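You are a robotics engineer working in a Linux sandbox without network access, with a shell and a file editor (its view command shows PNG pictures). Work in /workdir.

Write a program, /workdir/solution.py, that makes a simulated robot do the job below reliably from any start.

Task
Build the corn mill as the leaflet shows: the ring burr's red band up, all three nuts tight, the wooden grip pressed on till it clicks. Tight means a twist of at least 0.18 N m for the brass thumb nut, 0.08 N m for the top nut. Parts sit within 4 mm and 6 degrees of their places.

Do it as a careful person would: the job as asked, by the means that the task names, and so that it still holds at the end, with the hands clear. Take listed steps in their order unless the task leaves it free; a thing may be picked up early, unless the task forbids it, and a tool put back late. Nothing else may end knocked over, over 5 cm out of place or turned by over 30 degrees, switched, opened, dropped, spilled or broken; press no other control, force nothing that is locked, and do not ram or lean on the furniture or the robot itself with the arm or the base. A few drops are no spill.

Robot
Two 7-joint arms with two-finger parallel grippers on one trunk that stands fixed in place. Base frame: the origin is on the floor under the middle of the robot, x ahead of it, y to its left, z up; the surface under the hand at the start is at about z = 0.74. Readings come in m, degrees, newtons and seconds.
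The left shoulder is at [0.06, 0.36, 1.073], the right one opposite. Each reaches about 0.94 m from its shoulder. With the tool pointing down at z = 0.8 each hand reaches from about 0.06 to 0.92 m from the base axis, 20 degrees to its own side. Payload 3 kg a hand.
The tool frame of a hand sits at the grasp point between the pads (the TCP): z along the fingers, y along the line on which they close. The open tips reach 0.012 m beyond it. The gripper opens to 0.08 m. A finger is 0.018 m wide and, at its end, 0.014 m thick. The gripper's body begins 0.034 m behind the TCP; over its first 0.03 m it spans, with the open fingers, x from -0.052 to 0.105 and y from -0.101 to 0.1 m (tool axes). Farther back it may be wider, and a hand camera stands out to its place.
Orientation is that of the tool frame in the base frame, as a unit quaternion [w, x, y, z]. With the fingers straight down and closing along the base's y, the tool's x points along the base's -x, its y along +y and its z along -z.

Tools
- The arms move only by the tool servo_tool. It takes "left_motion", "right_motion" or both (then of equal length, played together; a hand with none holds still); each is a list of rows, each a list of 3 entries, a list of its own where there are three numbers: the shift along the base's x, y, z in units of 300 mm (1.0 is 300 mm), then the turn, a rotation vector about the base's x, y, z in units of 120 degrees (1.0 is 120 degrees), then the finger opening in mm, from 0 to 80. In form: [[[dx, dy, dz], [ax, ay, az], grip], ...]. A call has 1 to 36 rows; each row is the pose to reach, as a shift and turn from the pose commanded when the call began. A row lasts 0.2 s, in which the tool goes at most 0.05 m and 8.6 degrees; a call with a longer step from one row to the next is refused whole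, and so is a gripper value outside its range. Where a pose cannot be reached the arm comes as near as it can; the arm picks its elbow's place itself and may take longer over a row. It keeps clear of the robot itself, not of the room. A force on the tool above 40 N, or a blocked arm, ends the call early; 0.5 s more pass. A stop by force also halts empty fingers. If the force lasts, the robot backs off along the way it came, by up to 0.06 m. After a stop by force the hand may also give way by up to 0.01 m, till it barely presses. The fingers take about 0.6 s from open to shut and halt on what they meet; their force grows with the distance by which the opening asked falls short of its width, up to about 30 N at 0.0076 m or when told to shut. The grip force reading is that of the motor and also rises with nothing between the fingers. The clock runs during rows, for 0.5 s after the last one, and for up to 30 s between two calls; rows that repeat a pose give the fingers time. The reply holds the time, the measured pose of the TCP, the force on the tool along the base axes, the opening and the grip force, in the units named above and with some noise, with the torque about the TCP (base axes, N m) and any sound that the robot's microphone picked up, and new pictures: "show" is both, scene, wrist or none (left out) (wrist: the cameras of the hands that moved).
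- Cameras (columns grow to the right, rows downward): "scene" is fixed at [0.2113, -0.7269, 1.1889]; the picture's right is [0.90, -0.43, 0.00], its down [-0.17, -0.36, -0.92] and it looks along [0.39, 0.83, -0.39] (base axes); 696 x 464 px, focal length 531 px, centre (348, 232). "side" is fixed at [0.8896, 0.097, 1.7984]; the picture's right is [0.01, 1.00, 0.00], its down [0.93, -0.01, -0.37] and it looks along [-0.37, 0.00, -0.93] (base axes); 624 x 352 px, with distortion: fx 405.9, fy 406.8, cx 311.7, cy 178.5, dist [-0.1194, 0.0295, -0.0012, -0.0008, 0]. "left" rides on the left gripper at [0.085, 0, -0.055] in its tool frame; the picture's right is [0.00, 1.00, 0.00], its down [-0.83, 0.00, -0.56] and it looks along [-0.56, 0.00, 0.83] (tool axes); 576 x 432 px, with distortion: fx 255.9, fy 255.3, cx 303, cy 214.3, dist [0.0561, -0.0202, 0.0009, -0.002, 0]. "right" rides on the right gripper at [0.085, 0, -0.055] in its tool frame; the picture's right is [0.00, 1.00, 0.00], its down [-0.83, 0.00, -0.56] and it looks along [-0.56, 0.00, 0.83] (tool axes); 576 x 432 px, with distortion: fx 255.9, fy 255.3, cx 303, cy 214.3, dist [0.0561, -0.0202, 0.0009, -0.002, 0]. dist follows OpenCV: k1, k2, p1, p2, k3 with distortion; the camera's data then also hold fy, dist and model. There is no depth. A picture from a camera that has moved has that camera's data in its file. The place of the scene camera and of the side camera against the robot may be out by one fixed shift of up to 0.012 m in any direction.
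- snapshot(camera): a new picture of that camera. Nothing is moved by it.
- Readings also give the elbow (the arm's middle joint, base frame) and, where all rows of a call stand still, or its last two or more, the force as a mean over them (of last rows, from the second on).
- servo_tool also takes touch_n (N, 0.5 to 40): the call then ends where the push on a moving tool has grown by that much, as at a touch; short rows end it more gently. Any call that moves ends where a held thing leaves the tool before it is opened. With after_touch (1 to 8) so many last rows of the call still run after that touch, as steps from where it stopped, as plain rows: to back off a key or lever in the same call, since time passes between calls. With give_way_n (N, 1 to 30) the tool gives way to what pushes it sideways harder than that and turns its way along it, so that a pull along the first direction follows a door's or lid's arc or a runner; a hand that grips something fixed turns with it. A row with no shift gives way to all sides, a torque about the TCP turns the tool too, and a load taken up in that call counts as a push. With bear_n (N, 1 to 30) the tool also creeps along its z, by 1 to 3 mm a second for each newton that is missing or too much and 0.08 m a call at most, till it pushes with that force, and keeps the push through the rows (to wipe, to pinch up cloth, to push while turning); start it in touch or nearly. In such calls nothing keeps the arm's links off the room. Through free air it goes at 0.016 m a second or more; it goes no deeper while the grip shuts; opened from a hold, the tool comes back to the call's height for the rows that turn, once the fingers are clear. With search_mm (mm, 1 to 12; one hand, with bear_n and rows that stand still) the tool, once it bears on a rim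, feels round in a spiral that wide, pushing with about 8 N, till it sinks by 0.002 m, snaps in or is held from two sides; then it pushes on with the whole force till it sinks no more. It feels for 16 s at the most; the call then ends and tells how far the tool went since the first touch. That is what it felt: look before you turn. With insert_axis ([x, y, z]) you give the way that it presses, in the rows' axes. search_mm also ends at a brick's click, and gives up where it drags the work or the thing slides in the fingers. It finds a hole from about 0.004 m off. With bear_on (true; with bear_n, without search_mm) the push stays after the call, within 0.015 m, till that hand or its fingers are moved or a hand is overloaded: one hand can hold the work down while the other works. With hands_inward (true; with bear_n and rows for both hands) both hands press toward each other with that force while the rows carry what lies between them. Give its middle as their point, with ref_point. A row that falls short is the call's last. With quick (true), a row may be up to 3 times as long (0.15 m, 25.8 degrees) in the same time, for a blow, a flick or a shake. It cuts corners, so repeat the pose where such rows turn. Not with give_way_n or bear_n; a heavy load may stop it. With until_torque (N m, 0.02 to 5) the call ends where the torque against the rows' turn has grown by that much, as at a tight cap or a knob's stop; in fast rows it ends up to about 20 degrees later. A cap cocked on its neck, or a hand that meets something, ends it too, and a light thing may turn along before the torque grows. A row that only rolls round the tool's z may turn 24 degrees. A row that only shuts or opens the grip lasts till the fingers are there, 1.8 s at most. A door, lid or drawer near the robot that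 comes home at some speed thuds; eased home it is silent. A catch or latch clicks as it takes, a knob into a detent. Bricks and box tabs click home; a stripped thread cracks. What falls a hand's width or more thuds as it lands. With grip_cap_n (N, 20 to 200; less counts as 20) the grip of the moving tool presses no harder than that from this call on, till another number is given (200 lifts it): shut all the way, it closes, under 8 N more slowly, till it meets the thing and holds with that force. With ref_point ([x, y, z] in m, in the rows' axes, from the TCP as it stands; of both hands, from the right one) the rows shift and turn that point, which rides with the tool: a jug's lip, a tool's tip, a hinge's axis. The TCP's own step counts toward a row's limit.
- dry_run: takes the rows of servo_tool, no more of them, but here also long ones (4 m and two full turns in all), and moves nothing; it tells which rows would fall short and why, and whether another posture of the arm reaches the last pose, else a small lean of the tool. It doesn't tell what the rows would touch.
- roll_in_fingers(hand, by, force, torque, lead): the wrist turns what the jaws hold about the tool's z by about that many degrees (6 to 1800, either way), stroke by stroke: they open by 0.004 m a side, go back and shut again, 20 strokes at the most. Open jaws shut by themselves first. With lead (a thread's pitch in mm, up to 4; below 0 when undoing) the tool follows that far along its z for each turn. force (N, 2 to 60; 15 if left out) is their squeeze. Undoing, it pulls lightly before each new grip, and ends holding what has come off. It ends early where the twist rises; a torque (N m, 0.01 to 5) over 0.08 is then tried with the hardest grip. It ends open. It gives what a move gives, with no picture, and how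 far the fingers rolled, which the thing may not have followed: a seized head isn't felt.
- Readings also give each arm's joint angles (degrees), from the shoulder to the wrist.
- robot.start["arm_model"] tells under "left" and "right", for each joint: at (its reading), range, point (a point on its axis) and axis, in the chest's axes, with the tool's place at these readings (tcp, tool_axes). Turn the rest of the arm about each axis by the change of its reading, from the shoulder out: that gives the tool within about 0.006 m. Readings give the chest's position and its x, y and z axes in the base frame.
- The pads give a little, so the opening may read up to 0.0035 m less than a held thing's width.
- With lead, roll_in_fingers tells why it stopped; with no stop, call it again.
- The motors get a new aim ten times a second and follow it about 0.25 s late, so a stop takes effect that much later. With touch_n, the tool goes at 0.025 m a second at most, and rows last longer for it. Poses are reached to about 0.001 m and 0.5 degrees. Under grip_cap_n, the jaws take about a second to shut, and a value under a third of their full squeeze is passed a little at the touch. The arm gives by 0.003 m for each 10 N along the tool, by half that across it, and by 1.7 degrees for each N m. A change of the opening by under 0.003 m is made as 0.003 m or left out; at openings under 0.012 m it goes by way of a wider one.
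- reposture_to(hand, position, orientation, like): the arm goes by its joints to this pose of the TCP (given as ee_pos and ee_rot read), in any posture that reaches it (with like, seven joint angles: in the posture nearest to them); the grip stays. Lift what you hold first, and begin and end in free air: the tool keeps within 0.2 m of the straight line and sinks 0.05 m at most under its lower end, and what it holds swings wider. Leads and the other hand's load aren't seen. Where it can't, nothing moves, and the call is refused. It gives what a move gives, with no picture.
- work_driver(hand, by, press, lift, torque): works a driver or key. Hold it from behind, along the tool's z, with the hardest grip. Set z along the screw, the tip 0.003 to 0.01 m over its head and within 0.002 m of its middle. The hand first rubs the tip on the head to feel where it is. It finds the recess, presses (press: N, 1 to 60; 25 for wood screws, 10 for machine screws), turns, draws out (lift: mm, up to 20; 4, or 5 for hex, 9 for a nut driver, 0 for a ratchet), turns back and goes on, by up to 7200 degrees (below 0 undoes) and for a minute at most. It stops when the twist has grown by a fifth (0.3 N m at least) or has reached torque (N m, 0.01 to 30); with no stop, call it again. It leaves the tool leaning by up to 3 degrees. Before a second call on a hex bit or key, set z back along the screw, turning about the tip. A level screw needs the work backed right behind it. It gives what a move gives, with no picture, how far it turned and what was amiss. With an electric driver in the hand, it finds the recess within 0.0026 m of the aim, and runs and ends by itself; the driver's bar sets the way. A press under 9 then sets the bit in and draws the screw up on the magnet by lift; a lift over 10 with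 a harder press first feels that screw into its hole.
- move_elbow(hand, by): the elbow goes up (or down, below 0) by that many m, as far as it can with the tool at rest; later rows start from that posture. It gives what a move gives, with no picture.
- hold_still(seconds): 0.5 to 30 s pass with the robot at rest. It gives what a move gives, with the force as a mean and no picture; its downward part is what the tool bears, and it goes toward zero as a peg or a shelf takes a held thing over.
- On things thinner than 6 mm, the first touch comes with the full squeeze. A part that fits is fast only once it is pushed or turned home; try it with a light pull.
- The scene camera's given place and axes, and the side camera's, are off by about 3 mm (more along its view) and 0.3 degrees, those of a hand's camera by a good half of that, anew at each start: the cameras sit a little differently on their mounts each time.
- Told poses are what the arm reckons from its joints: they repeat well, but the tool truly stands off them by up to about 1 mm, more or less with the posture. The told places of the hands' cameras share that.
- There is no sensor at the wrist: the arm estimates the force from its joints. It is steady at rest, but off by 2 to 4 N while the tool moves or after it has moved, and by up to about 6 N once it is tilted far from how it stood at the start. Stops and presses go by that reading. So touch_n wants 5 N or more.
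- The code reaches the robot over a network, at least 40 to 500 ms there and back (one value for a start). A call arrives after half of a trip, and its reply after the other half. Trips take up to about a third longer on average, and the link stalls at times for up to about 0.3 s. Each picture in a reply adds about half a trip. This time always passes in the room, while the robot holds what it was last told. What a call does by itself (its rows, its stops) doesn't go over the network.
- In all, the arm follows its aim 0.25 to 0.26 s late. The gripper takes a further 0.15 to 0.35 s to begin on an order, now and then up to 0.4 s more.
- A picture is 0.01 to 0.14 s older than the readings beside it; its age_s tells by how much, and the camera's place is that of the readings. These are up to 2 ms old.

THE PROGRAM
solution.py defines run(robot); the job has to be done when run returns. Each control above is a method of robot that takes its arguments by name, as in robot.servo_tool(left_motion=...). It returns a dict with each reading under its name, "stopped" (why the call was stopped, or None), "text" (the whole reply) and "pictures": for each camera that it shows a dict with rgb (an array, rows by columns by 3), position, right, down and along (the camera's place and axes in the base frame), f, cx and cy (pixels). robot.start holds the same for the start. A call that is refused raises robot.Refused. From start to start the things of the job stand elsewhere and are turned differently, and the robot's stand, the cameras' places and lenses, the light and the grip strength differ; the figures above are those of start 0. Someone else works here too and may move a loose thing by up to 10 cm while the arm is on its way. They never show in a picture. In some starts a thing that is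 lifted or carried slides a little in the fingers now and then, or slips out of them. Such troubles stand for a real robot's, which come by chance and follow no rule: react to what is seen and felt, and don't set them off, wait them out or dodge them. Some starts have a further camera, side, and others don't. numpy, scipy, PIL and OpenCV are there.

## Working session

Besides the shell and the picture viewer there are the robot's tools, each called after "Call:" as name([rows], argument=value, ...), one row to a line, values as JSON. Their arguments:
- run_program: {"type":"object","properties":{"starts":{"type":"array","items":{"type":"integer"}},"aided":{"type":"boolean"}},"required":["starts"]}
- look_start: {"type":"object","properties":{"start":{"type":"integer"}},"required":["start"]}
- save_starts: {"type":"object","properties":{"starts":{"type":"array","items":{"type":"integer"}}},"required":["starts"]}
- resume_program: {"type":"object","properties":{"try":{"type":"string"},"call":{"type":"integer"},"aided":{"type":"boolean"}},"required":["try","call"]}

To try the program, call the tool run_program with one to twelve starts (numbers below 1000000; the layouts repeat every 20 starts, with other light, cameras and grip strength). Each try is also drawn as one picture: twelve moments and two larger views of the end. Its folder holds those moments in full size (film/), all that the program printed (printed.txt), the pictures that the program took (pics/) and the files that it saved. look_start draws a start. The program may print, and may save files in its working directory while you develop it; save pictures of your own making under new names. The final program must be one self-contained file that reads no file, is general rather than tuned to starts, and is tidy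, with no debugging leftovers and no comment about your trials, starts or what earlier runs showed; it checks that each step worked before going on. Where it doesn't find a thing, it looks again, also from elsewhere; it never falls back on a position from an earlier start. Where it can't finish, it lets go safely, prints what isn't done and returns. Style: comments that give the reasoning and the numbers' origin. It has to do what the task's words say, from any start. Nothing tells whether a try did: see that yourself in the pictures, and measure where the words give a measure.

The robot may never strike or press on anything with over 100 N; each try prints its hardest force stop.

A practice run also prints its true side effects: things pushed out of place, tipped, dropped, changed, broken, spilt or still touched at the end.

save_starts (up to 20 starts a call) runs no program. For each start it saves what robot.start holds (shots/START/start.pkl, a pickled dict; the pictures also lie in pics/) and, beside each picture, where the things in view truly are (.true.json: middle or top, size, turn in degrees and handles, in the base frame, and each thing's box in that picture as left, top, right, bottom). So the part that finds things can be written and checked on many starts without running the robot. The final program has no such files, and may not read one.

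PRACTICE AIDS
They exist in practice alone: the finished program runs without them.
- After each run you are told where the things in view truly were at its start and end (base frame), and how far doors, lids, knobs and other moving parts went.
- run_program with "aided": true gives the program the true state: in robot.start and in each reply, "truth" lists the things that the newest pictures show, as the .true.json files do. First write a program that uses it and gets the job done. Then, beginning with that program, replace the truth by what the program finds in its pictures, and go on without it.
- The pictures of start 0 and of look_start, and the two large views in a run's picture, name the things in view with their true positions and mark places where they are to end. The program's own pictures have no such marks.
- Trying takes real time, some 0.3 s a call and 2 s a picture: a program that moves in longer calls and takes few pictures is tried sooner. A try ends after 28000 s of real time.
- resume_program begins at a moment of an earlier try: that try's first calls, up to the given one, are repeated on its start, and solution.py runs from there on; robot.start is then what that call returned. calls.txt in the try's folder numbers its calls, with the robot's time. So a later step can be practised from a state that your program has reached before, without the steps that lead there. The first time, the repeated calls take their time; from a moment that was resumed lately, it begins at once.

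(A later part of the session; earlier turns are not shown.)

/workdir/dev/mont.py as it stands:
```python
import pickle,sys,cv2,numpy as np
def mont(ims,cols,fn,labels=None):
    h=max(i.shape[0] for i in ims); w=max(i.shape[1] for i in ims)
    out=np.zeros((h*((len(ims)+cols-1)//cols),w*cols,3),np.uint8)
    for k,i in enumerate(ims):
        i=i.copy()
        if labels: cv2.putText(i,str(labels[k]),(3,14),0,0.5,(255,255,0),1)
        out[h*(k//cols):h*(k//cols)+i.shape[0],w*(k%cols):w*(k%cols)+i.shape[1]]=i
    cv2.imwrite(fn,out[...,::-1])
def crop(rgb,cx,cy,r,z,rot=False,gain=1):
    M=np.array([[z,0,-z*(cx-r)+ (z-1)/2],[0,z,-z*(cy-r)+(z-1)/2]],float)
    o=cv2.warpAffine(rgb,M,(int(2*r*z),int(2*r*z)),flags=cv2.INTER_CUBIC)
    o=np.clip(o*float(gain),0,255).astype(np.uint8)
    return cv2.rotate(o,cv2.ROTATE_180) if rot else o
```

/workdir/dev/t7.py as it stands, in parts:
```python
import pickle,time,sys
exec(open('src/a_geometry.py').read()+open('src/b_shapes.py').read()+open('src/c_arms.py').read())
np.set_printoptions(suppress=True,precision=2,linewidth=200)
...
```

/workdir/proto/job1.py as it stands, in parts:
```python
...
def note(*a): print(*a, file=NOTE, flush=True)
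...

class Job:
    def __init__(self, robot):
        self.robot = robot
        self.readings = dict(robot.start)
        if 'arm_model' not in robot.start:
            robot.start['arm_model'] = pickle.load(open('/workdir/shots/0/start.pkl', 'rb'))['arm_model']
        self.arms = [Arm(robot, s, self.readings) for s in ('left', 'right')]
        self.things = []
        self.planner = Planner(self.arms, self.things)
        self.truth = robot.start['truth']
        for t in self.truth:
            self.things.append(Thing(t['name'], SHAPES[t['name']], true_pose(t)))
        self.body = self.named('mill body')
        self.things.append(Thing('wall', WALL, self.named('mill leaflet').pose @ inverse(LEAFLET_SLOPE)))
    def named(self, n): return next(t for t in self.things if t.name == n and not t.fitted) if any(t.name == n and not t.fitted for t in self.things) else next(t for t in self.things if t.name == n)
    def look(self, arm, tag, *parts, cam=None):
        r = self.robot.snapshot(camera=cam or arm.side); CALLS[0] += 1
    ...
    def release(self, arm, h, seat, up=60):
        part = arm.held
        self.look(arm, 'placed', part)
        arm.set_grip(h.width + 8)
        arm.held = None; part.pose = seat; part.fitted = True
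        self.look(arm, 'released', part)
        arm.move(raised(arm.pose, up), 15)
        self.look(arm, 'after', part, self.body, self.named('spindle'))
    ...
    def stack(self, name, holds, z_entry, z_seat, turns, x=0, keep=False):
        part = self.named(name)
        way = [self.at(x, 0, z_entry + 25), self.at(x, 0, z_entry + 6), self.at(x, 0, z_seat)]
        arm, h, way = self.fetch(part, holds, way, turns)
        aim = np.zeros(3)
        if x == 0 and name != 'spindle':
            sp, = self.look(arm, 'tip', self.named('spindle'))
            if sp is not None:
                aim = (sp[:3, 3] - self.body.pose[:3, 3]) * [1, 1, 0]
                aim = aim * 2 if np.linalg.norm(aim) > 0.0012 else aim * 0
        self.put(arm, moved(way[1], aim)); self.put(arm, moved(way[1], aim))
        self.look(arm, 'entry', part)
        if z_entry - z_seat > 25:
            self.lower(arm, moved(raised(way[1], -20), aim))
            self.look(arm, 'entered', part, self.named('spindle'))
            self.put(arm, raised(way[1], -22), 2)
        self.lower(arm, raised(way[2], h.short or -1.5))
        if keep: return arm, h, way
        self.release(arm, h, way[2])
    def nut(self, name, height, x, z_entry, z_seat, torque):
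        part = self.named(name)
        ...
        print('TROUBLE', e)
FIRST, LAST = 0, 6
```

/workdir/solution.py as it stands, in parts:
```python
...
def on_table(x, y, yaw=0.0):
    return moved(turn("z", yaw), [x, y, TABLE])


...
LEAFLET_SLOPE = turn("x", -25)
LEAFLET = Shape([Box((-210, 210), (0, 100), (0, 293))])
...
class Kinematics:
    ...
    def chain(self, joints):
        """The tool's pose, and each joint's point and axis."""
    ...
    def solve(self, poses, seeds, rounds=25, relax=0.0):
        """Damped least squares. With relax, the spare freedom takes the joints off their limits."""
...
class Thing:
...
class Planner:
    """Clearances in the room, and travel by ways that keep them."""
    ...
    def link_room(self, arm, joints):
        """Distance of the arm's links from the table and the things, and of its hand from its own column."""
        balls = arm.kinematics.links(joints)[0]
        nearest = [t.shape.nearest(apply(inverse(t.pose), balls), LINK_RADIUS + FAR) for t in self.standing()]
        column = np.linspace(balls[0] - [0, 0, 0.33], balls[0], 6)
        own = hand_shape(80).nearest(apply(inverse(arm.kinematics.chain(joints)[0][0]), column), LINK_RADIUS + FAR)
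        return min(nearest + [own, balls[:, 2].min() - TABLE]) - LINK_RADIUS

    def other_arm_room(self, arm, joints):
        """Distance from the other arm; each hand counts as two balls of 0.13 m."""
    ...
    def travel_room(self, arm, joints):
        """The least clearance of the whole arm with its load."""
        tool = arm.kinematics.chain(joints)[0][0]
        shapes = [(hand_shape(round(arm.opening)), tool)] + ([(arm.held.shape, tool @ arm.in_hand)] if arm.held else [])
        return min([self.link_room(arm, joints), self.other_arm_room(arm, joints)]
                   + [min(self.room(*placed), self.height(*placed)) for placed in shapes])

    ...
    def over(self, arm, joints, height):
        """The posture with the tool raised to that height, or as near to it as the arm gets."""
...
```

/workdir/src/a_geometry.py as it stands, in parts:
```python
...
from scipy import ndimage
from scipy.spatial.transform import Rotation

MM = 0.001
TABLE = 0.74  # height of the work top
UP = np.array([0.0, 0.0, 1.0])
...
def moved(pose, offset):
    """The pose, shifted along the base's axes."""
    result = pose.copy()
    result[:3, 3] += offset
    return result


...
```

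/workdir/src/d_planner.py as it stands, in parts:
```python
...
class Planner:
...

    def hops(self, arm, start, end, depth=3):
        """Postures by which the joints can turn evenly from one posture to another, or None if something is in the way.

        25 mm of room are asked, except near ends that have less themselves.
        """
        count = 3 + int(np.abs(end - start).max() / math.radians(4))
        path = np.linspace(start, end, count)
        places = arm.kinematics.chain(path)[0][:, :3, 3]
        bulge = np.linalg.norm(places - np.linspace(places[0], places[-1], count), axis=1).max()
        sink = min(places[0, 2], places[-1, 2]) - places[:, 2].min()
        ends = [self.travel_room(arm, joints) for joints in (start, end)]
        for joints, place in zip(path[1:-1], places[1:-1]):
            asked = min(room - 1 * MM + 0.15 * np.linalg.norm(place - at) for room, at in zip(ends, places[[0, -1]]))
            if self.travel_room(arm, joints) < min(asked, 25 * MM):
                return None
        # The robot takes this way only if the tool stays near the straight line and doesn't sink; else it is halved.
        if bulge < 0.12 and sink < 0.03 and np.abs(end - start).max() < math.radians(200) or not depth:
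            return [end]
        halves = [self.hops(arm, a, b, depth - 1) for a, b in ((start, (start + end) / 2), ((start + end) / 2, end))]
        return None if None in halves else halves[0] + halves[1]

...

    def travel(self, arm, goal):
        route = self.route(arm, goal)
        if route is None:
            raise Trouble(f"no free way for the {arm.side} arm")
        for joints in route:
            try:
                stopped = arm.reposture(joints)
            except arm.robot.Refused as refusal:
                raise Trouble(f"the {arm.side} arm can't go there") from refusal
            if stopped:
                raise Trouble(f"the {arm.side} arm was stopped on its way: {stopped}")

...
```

```bash
cd /workdir; sleep 100; cat /tmp/m1.txt; grep -E "PLAN|OUT" /tmp/mock/11/notes.txt | sed 's/np.float64//g; s/array//g'; grep -A15 -e '--- 13' all_true.txt;  grep -A15 -e '--- 3 ' all_true.txt; grep -A15 -e '--- 10 ' all_true.txt
```

```text
TROUBLE no free way for the left arm
0 sim 150 cpu 42
TROUBLE no free way for the left arm
1 sim 143 cpu 30
TROUBLE no free way for the right arm
2 sim 18 cpu 6
Traceback (most recent call last):
  File "/workdir/dev/mock.py", line 40, in <module>
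    t=time.time(); r=make(G,st); G['run'](r); print(st,'sim',round(r.t),'cpu',round(time.time()-t))
                                 ~~~~~~~~^^^
  File "/workdir/solution.py", line 813, in run
    j = Job(robot)
  File "/workdir/solution.py", line 658, in __init__
    self.things.append(Thing('wall', WALL, self.named('mill leaflet').pose @ inverse(LEAFLET_SLOPE)))
                                           ~~~~~~~~~~^^^^^^^^^^^^^^^^
  File "/workdir/solution.py", line 659, in named
    def named(self, n): return next(t for t in self.things if t.name == n and not t.fitted) if any(t.name == n and not t.fitted for t in self.things) else next(t for t in self.things if t.name == n)
                                                                                                                                                           ~~~~^^^^^^^^^^^^^^^^^^^^^^^^^^^^^^^^^^^^^^^
StopIteration
PLAN meal drawer 2.0s ((1.3), 'right', 1, 0, ([ 59.,  23.,   4., 127.,   2.,  45.,  11.]), 0, ([ 112.,   22.,  -54.,  150.,   14.,   13., -120.]))
PLAN spindle 1.1s ((0.2), 'right', 0, 240, ([ 60.,  25.,  -8., 107.,   4.,  48., -81.]), 240, ([  37.,    9.,   -4.,  127.,    1.,   44., -104.]))
PLAN cone burr 10.1s ((4.7), 'right', 11, 300, ([ 66.,  67., -36.,  71., -23.,  37., -86.]), 90, ([21., 28.,  3., 94., 25., 98., 32.]))
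PLAN ring burr 7.6s ((6.6), 'right', 0, 165, ([33., 57., 21., 76., 34., 56., 67.]), 90, ([21., 26.,  3., 96., 24., 96., 32.]))
PLAN copper hopper 3.4s ((4.1), 'right', 1, 105, ([53., 50.,  3., 77., 32., 79., 45.]), 180, ([ 49.,  29., -13.,  89., -19.,  95., -37.]))
--- 13 4
   brass thumb nut [0.415, -0.292, 0.747] [0.026, 0.026, 0.015] -21.0 0 [0.74, 0.755] 
   brass thumb nut [0.543, -0.185, 0.747] [0.026, 0.026, 0.015] 136.0 0 [0.74, 0.755] 
   bridge [0.71, -0.065, 0.746] [0.156, 0.022, 0.012] 69.0 0 [0.74, 0.752] 
   cone burr [0.7, 0.072, 0.754] [0.037, 0.037, 0.029] -159.0 0 [0.74, 0.769] 
   copper hopper [0.549, 0.311, 0.765] [0.098, 0.098, 0.051] -73.0 0 [0.74, 0.791] 
   crank [0.589, -0.309, 0.751] [0.1, 0.024, 0.022] -117.0 0 [0.74, 0.762] 
   meal drawer [0.518, 0.176, 0.758] [0.072, 0.13, 0.036] -68.0 0 [0.74, 0.776] 
   mill body [0.529, -0.036, 0.82] [0.176, 0.185, 0.161] -108.0 0 [0.74, 0.901] 
   peg block [0.682, 0.155, 0.75] [0.06, 0.06, 0.021] -113.0 0 [0.74, 0.761] 
   ring burr [0.738, 0.256, 0.754] [0.054, 0.054, 0.028] -87.0 0 [0.74, 0.768] 
   spacer [0.606, -0.185, 0.75] [0.019, 0.019, 0.02] 77.0 0 [0.74, 0.76] 
   spindle [0.682, 0.155, 0.818] [0.016, 0.016, 0.143] -113.0 0 [0.746, 0.889] 
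   top nut [0.457, -0.189, 0.75] [0.026, 0.026, 0.02] -147.0 0 [0.74, 0.76] 
   wooden grip [0.604, -0.407, 0.756] [0.028, 0.028, 0.033] -65.0 0 [0.74, 0.773] 
--- 14 4
--- 3 4
   brass thumb nut [0.377, -0.086, 0.747] [0.026, 0.026, 0.015] 60.0 0 [0.74, 0.755] 
   brass thumb nut [0.407, -0.256, 0.747] [0.026, 0.026, 0.015] -71.0 0 [0.74, 0.755] 
   bridge [0.783, -0.329, 0.746] [0.156, 0.022, 0.012] -168.0 0 [0.74, 0.752] 
   cone burr [0.708, 0.009, 0.754] [0.037, 0.037, 0.029] -158.0 0 [0.74, 0.769] 
   copper hopper [0.483, 0.283, 0.765] [0.098, 0.098, 0.051] 157.0 0 [0.74, 0.791] 
   crank [0.63, -0.458, 0.751] [0.1, 0.024, 0.022] 119.0 0 [0.74, 0.762] 
   meal drawer [0.448, 0.108, 0.758] [0.072, 0.13, 0.036] -67.0 0 [0.74, 0.776] 
   mill body [0.552, -0.12, 0.82] [0.176, 0.185, 0.161] 84.0 0 [0.74, 0.901] 
   peg block [0.667, 0.102, 0.75] [0.06, 0.06, 0.021] -72.0 0 [0.74, 0.761] 
   ring burr [0.655, 0.249, 0.754] [0.054, 0.054, 0.028] 133.0 0 [0.74, 0.768] 
   spacer [0.684, -0.087, 0.75] [0.019, 0.019, 0.02] -171.0 0 [0.74, 0.76] 
   spindle [0.667, 0.102, 0.818] [0.016, 0.016, 0.143] -72.0 0 [0.746, 0.889] 
   top nut [0.325, -0.025, 0.75] [0.026, 0.026, 0.02] 67.0 0 [0.74, 0.76] 
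   wooden grip [0.394, -0.404, 0.756] [0.028, 0.028, 0.033] 1.0 0 [0.74, 0.773] 
--- 4 4
--- 10 4
   brass thumb nut [0.248, -0.02, 0.747] [0.026, 0.026, 0.015] -97.0 0 [0.74, 0.755] 
   brass thumb nut [0.413, -0.199, 0.747] [0.026, 0.026, 0.015] -179.0 0 [0.74, 0.755] 
   bridge [0.553, -0.379, 0.746] [0.156, 0.022, 0.012] 18.0 0 [0.74, 0.752] 
   cone burr [0.469, 0.368, 0.754] [0.037, 0.037, 0.029] -165.0 0 [0.74, 0.769] 
   copper hopper [0.306, 0.328, 0.765] [0.098, 0.098, 0.051] 74.0 0 [0.74, 0.791] 
   crank [0.548, -0.255, 0.751] [0.1, 0.024, 0.022] -90.0 0 [0.74, 0.762] 
   meal drawer [0.302, 0.19, 0.758] [0.072, 0.13, 0.036] -92.0 0 [0.74, 0.776] 
   mill body [0.417, -0.025, 0.82] [0.176, 0.185, 0.161] 116.0 0 [0.74, 0.901] 
   mill leaflet [0.742, -0.109, 0.873] [0.42, 0.193, 0.265] -90.0 0 [0.74, 1.005] 
   peg block [0.513, 0.154, 0.75] [0.06, 0.06, 0.021] -76.0 0 [0.74, 0.761] 
   ring burr [0.574, 0.271, 0.754] [0.054, 0.054, 0.028] 4.0 0 [0.74, 0.768] 
   spacer [0.507, -0.246, 0.75] [0.019, 0.019, 0.02] 84.0 0 [0.74, 0.76] 
   spindle [0.513, 0.154, 0.818] [0.016, 0.016, 0.143] -76.0 0 [0.746, 0.889] 
   top nut [0.287, -0.287, 0.75] [0.026, 0.026, 0.02] 78.0 0 [0.74, 0.76] 
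   wooden grip [0.333, -0.21, 0.756] [0.028, 0.028, 0.033] 129.0 0 [0.74, 0.773] 
```

```bash
cd /workdir; python3 - <<'E'
import sys; sys.path.insert(0,'dev')
from mont import *
ims=[cv2.imread('shots/%d/pics/000_%s.png'%(s,c))[...,::-1] for s in (3,13,10) for c in ('scene','side')]
mont(ims,2,'v/a.png')
E
```

```text
(no output)
```

View /workdir/v/a.png

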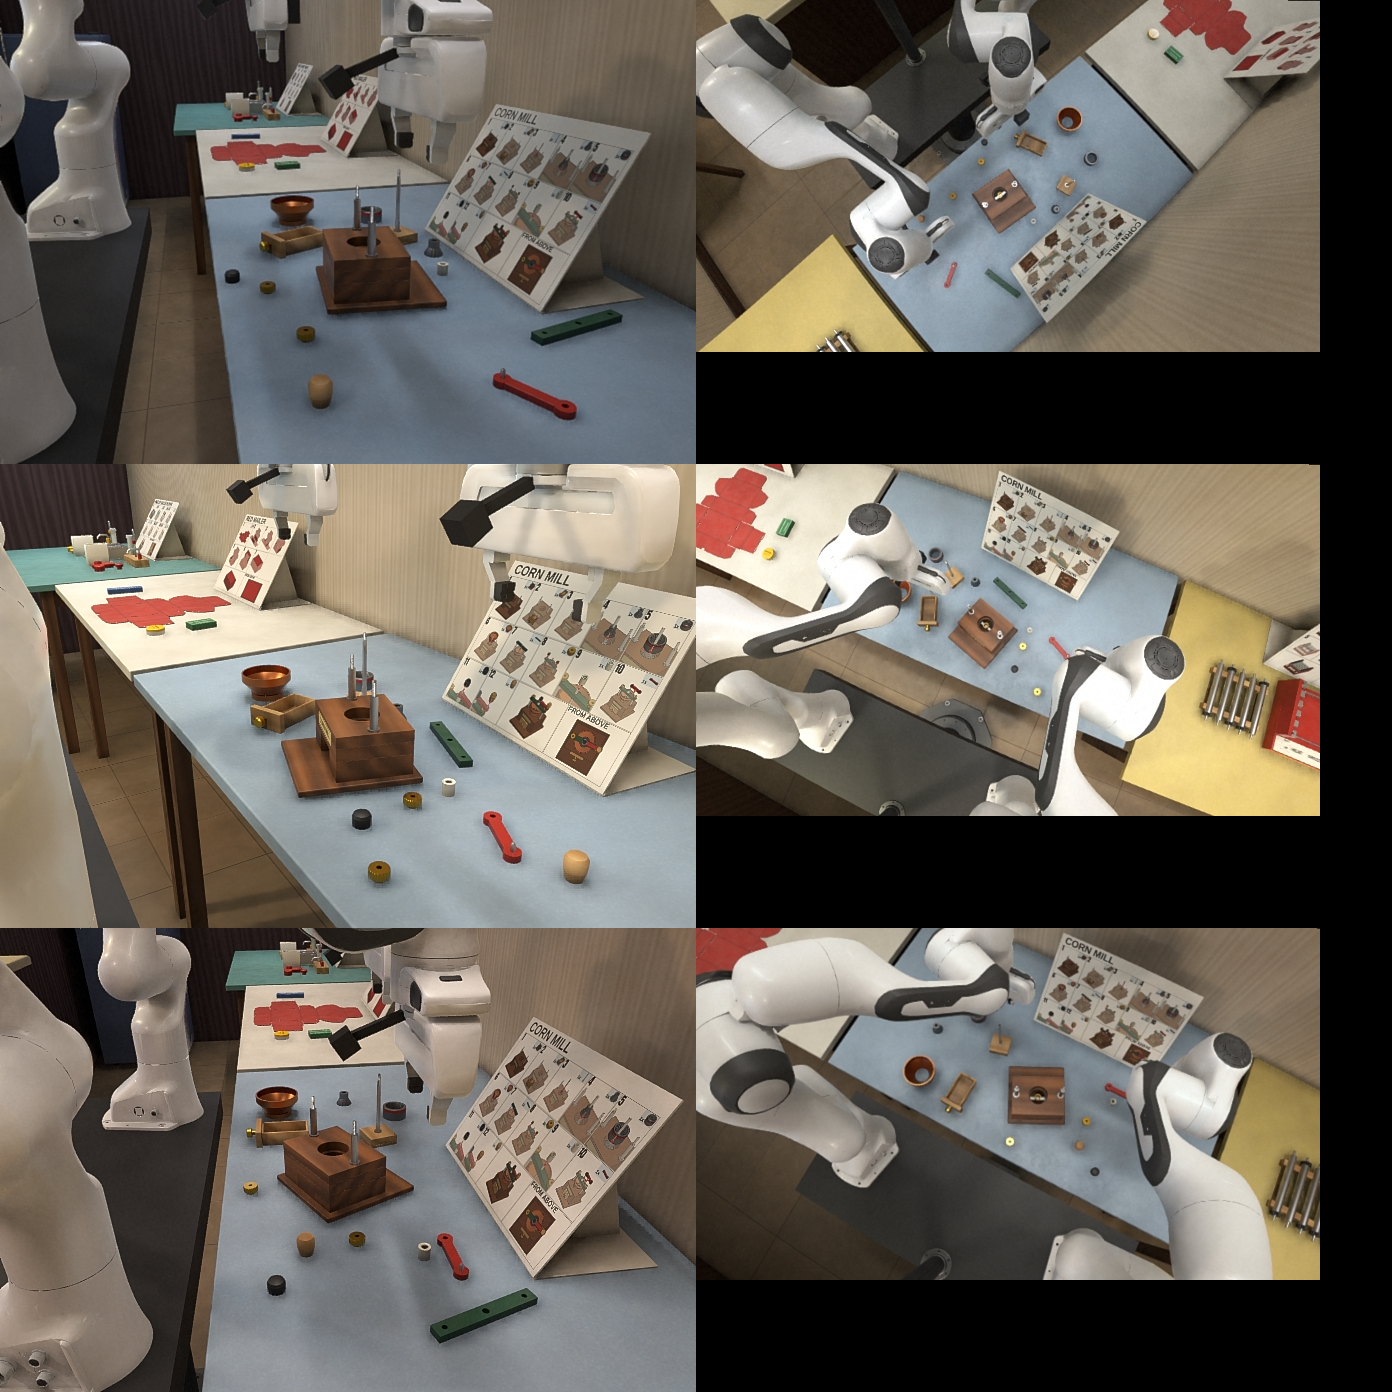

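```bash
cd /workdir; python3 - <<'E'
s=open('proto/job1.py').read()
s=s.replace("""        self.body = self.named('mill body')
""","""        self.body = self.named('mill body')
        if not any(t.name == 'mill leaflet' for t in self.things):
            self.things.append(Thing('mill leaflet', LEAFLET, on_table(0.82, -0.02, -90) @ LEAFLET_SLOPE))
""")
s=s.replace("class Job:","""_route = Planner.route
def route(self, arm, goal):
    t0 = time.time(); r = _route(self, arm, goal)
    if r is None:
        for q in (arm.joints, goal, self.over(arm, arm.joints, 1.1), self.over(arm, goal, 1.1)):
            tool = arm.kinematics.chain(q)[0][0]
            note('NOROUTE', np.degrees(q).round(), tool[:3, 3], self.link_room(arm, q), self.other_arm_room(arm, q), self.travel_room(arm, q))
    else: note('route %d hops %.1fs' % (len(r), time.time() - t0))
    return r
Planner.route = route
class Job:""")
open('proto/job1.py','w').write(s)
E
cat src/[abcd]_*.py proto/job1.py | sed 's/^FIRST, LAST = 0, 6/FIRST, LAST = 0, 12/' > solution.py; (python3 dev/mock.py 0 2 > /tmp/m1.txt &) ; python3 dev/mock.py 1 11; for s in 0 1 2 11; do grep -E "PLAN" /tmp/mock/$s/notes.txt | tail -1 | sed 's/np.float64//g; s/array//g'; grep NOROUTE /tmp/mock/$s/notes.txt; done;  grep route /tmp/mock/0/notes.txt | tr '\n' ' '
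```

```text
TROUBLE no free way for the left arm
1 sim 143 cpu 37
TROUBLE no free way for the right arm
11 sim 155 cpu 29
PLAN copper hopper 4.1s ((4.0), 'left', 0, 180, ([  4.,  29., -16., 114., -15.,  73., -26.]), 180, ([ 17.,  28.,   4.,  87.,   8., 104.,  14.]))
NOROUTE [ 49.  30. -11. 105. -32.  75. -40.] [0.5526 0.0926 0.903 ] 0.039999999999999994 0.3615591634964028 0.005004443347592221
NOROUTE [  4.  29. -16. 114. -15.  73. -26.] [0.5244 0.5154 0.854 ] 0.039999999999999994 0.4880723973340108 0.039999999999999994
NOROUTE [ 51.  16. -11.  96. -33.  95. -51.] [0.5526 0.0926 1.1   ] 0.039999999999999994 0.3550540955206666 0.039999999999999994
NOROUTE [  7.  10. -18. 102. -19. 102. -33.] [0.5244 0.5154 1.1   ] 0.039999999999999994 0.4687607639590731 0.039999999999999994
PLAN copper hopper 4.0s ((4.2), 'left', 0, 210, ([-28.,   1.,   7., 155., -14.,  63.,  -8.]), 30, ([ 35.,  32.,   7.,  82., -16., 105., -17.]))
NOROUTE [29. 36.  3. 93. 20. 91. 25.] [0.4805 0.0066 0.903 ] 0.039999999999999994 0.3919564333009839 0.005004443347591652
NOROUTE [-28.   1.   7. 155. -14.  63.  -8.] [0.2914 0.4842 0.854 ] 0.039999999999999994 0.4697869355795559 0.039999999999999994
NOROUTE [ 28.  25.   4.  81.  22. 113.  33.] [0.4805 0.0066 1.1   ] 0.039999999999999994 0.37970679463026163 0.039999999999999994
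NOROUTE [-28. -27.   8. 140.  -9. 104. -19.] [0.2914 0.4842 1.1   ] 0.039999999999999994 0.3960784676418938 0.039999999999999994
PLAN meal drawer 2.4s ((1.9), 'right', 1, 0, ([  73.,   29.,   -9.,  123.,  -19.,   19., -116.]), 0, ([ -7.,  17.,  62., 151., -70.,  29., -61.]))
NOROUTE [  73.   31.  -10.  122.  -19.   18. -116.] [0.3314 0.1764 0.812 ] 0.039999999999999994 0.11755810832913739 0.025856730561418587
NOROUTE [ -7.  17.  62. 151. -70.  29. -61.] [ 0.2685 -0.0066  0.832 ] 0.039999999999999994 0.2062925589643974 0.02900000000000061
NOROUTE [  72.    3.   -6.  114.  -13.   54. -126.] [0.3314 0.1764 1.1   ] 0.039999999999999994 0.10562565610035098 0.039999999999999994
NOROUTE [  26.  -36.   35.  146.    9.   57. -126.] [ 0.2685 -0.0066  1.1   ] 0.039999999999999994 0.1603537525072926 0.039999999999999994
PLAN copper hopper 2.3s ((4.1), 'right', 1, 105, ([53., 50.,  3., 77., 32., 79., 45.]), 180, ([ 49.,  29., -13.,  89., -19.,  95., -37.]))
NOROUTE [22. 33.  3. 98. 24. 87. 28.] [ 0.5129 -0.0571  0.903 ] 0.039999999999999994 0.4473226065957106 0.0050044433475915865
NOROUTE [53. 50.  3. 77. 32. 79. 45.] [0.3565 0.2379 0.854 ] 0.039999999999999994 0.18264549778413425 0.039999999999999994
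NOROUTE [ 20.  21.   3.  87.  25. 108.  37.] [ 0.5129 -0.0571  1.1   ] 0.039999999999999994 0.44040694491350646 0.039999999999999994
NOROUTE [ 51.  37.   3.  63.  31. 102.  58.] [0.3565 0.2379 1.1   ] 0.039999999999999994 0.15383698102737348 0.039999999999999994
route 1 hops 0.1s route 1 hops 0.2s route 4 hops 3.0s route 2 hops 0.5s route 2 hops 0.6s route 3 hops 0.4s route 4 hops 1.5s route 3 hops 0.5s route 2 hops 1.1s 
```

```bash
cd /workdir; python3 - <<'E'
s=open('src/d_planner.py').read()
a=s.index('    def hops(self'); b=s.index('    def travel(self')
s=s[:a]+'''    def passable(self, arm, start, end, end_rooms):
        """Can the joints turn evenly from one posture to another?

        25 mm of room are asked, except near ends that have less themselves.
        """
        count = 3 + int(np.abs(end - start).max() / math.radians(4))
        path = np.linspace(start, end, count)
        places = arm.kinematics.chain(path)[0][:, :3, 3]
        for index in sorted(range(1, count - 1), key=lambda i: -(i & -i)):  # coarse steps first
            asked = min(room - 1 * MM + 0.12 * np.linalg.norm(places[index] - at)
                        for room, at in zip(end_rooms, places[[0, -1]]))
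            if self.travel_room(arm, path[index]) < min(asked, 25 * MM):
                return False
        return True

    def hops(self, arm, start, end):
        """The robot turns its joints evenly only if the tool stays near the straight line, so long ways are halved."""
        places = arm.kinematics.chain(np.linspace(start, end, 9))[0][:, :3, 3]
        bulge = np.linalg.norm(places - np.linspace(places[0], places[-1], 9), axis=1).max()
        sink = min(places[0, 2], places[-1, 2]) - places[:, 2].min()
        if bulge < 0.12 and sink < 0.03 and np.abs(end - start).max() < math.radians(200):
            return [end]
        return self.hops(arm, start, (start + end) / 2) + self.hops(arm, (start + end) / 2, end)

    @staticmethod
    def ladder(arm, joints):
        """Postures with the tool higher and higher over its place, or as near to that as the arm gets."""
        kinematics = arm.kinematics
        pose, rungs = kinematics.chain(joints)[0][0], [joints]
        for rise in np.arange(0.05, max(0.06, TABLE + 0.45 - pose[2, 3]), 0.06):
            joints = kinematics.solve(moved(pose, UP * rise)[None], joints[None], 10)[0][0]
            rungs.append(np.clip(joints, kinematics.low + 0.08, kinematics.high - 0.08))
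        return rungs

    def route(self, arm, goal):
        """The shortest free way to a posture, by the ladders over both ends and their middle.

        Only the links on what is so far the shortest way get checked.
        """
        start = arm.joints
        ladders = [self.ladder(arm, joints) for joints in (start, goal, (start + goal) / 2)]
        nodes = np.array([start, goal] + [rung for ladder in ladders for rung in ladder[1:]])
        rooms = np.array([self.travel_room(arm, joints) for joints in nodes])
        usable = (rooms > min(25 * MM, rooms[:2].min() - 1 * MM)) & (rooms > 0) | (np.arange(len(nodes)) < 2)
        nodes, rooms = nodes[usable], rooms[usable]
        lengths = np.abs(nodes[:, None] - nodes).max(2) + 0.7  # each hop also takes time to start and stop
        checked = set()
        while True:
            total, previous = dijkstra(lengths, indices=1, return_predecessors=True)
            if np.isinf(total[0]):
                return None
            path = [0]
            while path[-1] != 1:
                path.append(previous[path[-1]])
            for a, b in zip(path, path[1:]):
                if (a, b) not in checked and not self.passable(arm, nodes[a], nodes[b], rooms[[a, b]]):
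                    lengths[a, b] = lengths[b, a] = np.inf
                    break
                checked.add((a, b))
            else:
                return [hop for a, b in zip(path, path[1:]) for hop in self.hops(arm, nodes[a], nodes[b])]

'''+s[b:]
open('src/d_planner.py','w').write(s)
s=open('src/a_geometry.py').read()
s=s.replace("from scipy.spatial","from scipy.sparse.csgraph import dijkstra\nfrom scipy.spatial")
open('src/a_geometry.py','w').write(s)
s=open('proto/job1.py').read()
s=s.replace("(arm.joints, goal, self.over(arm, arm.joints, 1.1), self.over(arm, goal, 1.1))","(arm.joints, goal)")
s=s.replace("        self.release(arm, h, way[2])\n    def nut","        self.release(arm, h, way[2], up=max(50, 215 - (arm.pose[2, 3] - TABLE) / MM))\n    def nut")
open('proto/job1.py','w').write(s)
E
cat src/[abcd]_*.py proto/job1.py | sed 's/^FIRST, LAST = 0, 6/FIRST, LAST = 0, 12/' > solution.py; (python3 dev/mock.py 0 2 4 6 > /tmp/m1.txt &) ; python3 dev/mock.py 1 11 13 15; cat /tmp/m1.txt; for s in 0 1 2 11; do grep NOROUTE /tmp/mock/$s/notes.txt; done;  grep route /tmp/mock/0/notes.txt | cut -c6- | tr '\n' ' '
```

```text
1 sim 378 cpu 58
11 sim 386 cpu 48
TROUBLE no plan for bridge
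13 sim 182 cpu 17
TROUBLE no free way for the right arm
15 sim 303 cpu 24
 1 hops 0.2s  1 hops 0.4s  3 hops 1.0s  2 hops 0.2s  2 hops 0.2s  2 hops 0.3s  2 hops 0.4s  2 hops 0.3s  2 hops 0.4s  2 hops 0.2s  2 hops 0.5s  2 hops 0.2s  2 hops 0.2s  2 hops 0.3s  2 hops 0.6s  2 hops 0.7s  2 hops 0.2s  2 hops 0.7s  2 hops 0.3s  2 hops 0.3s  2 hops 0.3s  2 hops 0.4s  2 hops 0.4s  2 hops 0.3s  2 hops 0.3s  2 hops 0.4s 
```

Call:
run_program(starts=[11,0], aided=true)

```text
start 11: the program crashed; ended at 11 s after 6 calls; force stops 0; side effects: none; picture: runs/008_start11/film.png
truly, at the start (base frame, m): mill body middle [0.491, -0.052, 0.82], turned -103.0 degrees; meal drawer middle [0.273, 0.079, 0.758], turned 140.0 degrees; spindle middle [0.448, 0.144, 0.818], turned -109.0 degrees; cone burr middle [0.705, 0.122, 0.754], turned -143.0 degrees; ring burr middle [0.475, 0.254, 0.754], turned 152.0 degrees; copper hopper middle [0.359, 0.285, 0.765], turned -108.0 degrees; bridge middle [0.491, -0.332, 0.746], turned -53.0 degrees; spacer middle [0.379, -0.198, 0.75], turned 70.0 degrees; crank middle [0.272, -0.136, 0.751], turned -5.0 degrees; brass thumb nut middle [0.302, -0.199, 0.747], turned -6.0 degrees; brass thumb nut middle [0.309, -0.382, 0.747], turned -84.0 degrees; top nut middle [0.391, -0.311, 0.75], turned -176.0 degrees; wooden grip middle [0.305, -0.439, 0.756], turned 155.0 degrees; peg block middle [0.448, 0.144, 0.75], turned -109.0 degrees; mill leaflet middle [0.753, -0.156, 0.873], turned -87.0 degrees
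truly, at the end (base frame, m): mill body middle [0.491, -0.052, 0.82], turned -103.0 degrees; meal drawer middle [0.273, 0.079, 0.758], turned 140.0 degrees; spindle middle [0.448, 0.144, 0.818], turned -109.0 degrees; cone burr middle [0.705, 0.122, 0.754], turned -143.0 degrees; ring burr middle [0.475, 0.254, 0.754], turned 152.0 degrees; copper hopper middle [0.359, 0.285, 0.765], turned -108.0 degrees; bridge middle [0.491, -0.332, 0.746], turned -53.0 degrees; spacer middle [0.379, -0.198, 0.75], turned 70.0 degrees; crank middle [0.272, -0.136, 0.751], turned -5.0 degrees; brass thumb nut middle [0.302, -0.199, 0.747], turned -6.0 degrees; brass thumb nut middle [0.309, -0.382, 0.747], turned -84.0 degrees; top nut middle [0.391, -0.311, 0.75], turned -176.0 degrees; wooden grip middle [0.305, -0.439, 0.756], turned 155.0 degrees; peg block middle [0.448, 0.144, 0.75], turned -109.0 degrees; mustard powder tin middle [0.338, 0.87, 0.749], turned -90.0 degrees
Traceback (most recent call last):
  File "solution.py", line 857, in run
    for s in steps[FIRST:LAST]: s()
                                ~^^
  File "solution.py", line 784, in drawer
    arm, h, way = self.fetch(part, holds, way, [0])
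                  ~~~~~~~~~~^^^^^^^^^^^^^^^^^^^^^^^
  File "solution.py", line 736, in fetch
    seen, = self.look(arm, 'hover', part)
            ~~~~~~~~~^^^^^^^^^^^^^^^^^^^^
  File "solution.py", line 697, in look
    self.things.append(Thing(t['name'], SHAPES[t['name']], true_pose(t)))
                                        ~~~~~~^^^^^^^^^^^
KeyError: 'mustard powder tin'

start 0: the program crashed; ended at 753 s after 313 calls; force stops 0; side effects: none; picture: runs/008_start0/film.png
truly, at the start (base frame, m): mill body middle [0.555, 0.115, 0.82], turned 174.0 degrees; meal drawer middle [0.473, 0.332, 0.758], turned -72.0 degrees; spindle middle [0.64, 0.309, 0.818], turned -86.0 degrees; cone burr middle [0.687, 0.221, 0.754], turned -90.0 degrees; ring burr middle [0.667, 0.418, 0.754], turned -93.0 degrees; copper hopper middle [0.506, 0.472, 0.765], turned 157.0 degrees; bridge middle [0.735, -0.196, 0.746], turned 172.0 degrees; spacer middle [0.716, -0.02, 0.75], turned 178.0 degrees; crank middle [0.677, -0.281, 0.751], turned -18.0 degrees; brass thumb nut middle [0.64, -0.114, 0.747], turned -38.0 degrees; brass thumb nut middle [0.403, 0.014, 0.747], turned -115.0 degrees; top nut middle [0.533, -0.339, 0.75], turned 128.0 degrees; wooden grip middle [0.514, -0.11, 0.756], turned -75.0 degrees; peg block middle [0.64, 0.309, 0.75], turned -86.0 degrees; mill leaflet middle [0.875, 0.091, 0.873], turned -89.0 degrees
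truly, at the end (base frame, m): mill body middle [0.554, 0.115, 0.82], turned 174.0 degrees; meal drawer middle [0.554, 0.117, 0.772], turned 175.0 degrees; spindle middle [0.552, 0.092, 0.862], turned -127.0 degrees; cone burr middle [0.552, 0.092, 0.822], turned 66.0 degrees; ring burr middle [0.552, 0.092, 0.821], turned -141.0 degrees; copper hopper middle [0.553, 0.091, 0.852], turned 173.0 degrees; bridge middle [0.553, 0.093, 0.884], turned 174.0 degrees; spacer middle [0.552, 0.093, 0.9], turned 172.0 degrees; crank middle [0.512, 0.098, 0.919], turned 172.0 degrees; brass thumb nut middle [0.615, 0.086, 0.897], turned 155.0 degrees; brass thumb nut middle [0.488, 0.098, 0.897], turned -119.0 degrees; top nut middle [0.533, -0.339, 0.75], turned 128.0 degrees; wooden grip middle [0.514, -0.11, 0.756], turned -75.0 degrees; roller middle [0.668, -0.74, 0.763], turned 0.0 degrees
Traceback (most recent call last):
  File "solution.py", line 857, in run
    for s in steps[FIRST:LAST]: s()
                                ~^^
  File "solution.py", line 854, in <lambda>
    lambda: j.nut('top nut', 20, 0, 193, 180, 0.12),
            ~~~~~^^^^^^^^^^^^^^^^^^^^^^^^^^^^^^^^^^
  File "solution.py", line 830, in nut
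    arm, h, way = self.fetch(part, [hold(height + 2, 25)], way, ROUND)
                  ~~~~~~~~~~^^^^^^^^^^^^^^^^^^^^^^^^^^^^^^^^^^^^^^^^^^
  File "solution.py", line 736, in fetch
    seen, = self.look(arm, 'hover', part)
            ~~~~~~~~~^^^^^^^^^^^^^^^^^^^^
  File "solution.py", line 697, in look
    self.things.append(Thing(t['name'], SHAPES[t['name']], true_pose(t)))
                                        ~~~~~~^^^^^^^^^^^
KeyError: 'roller'
```

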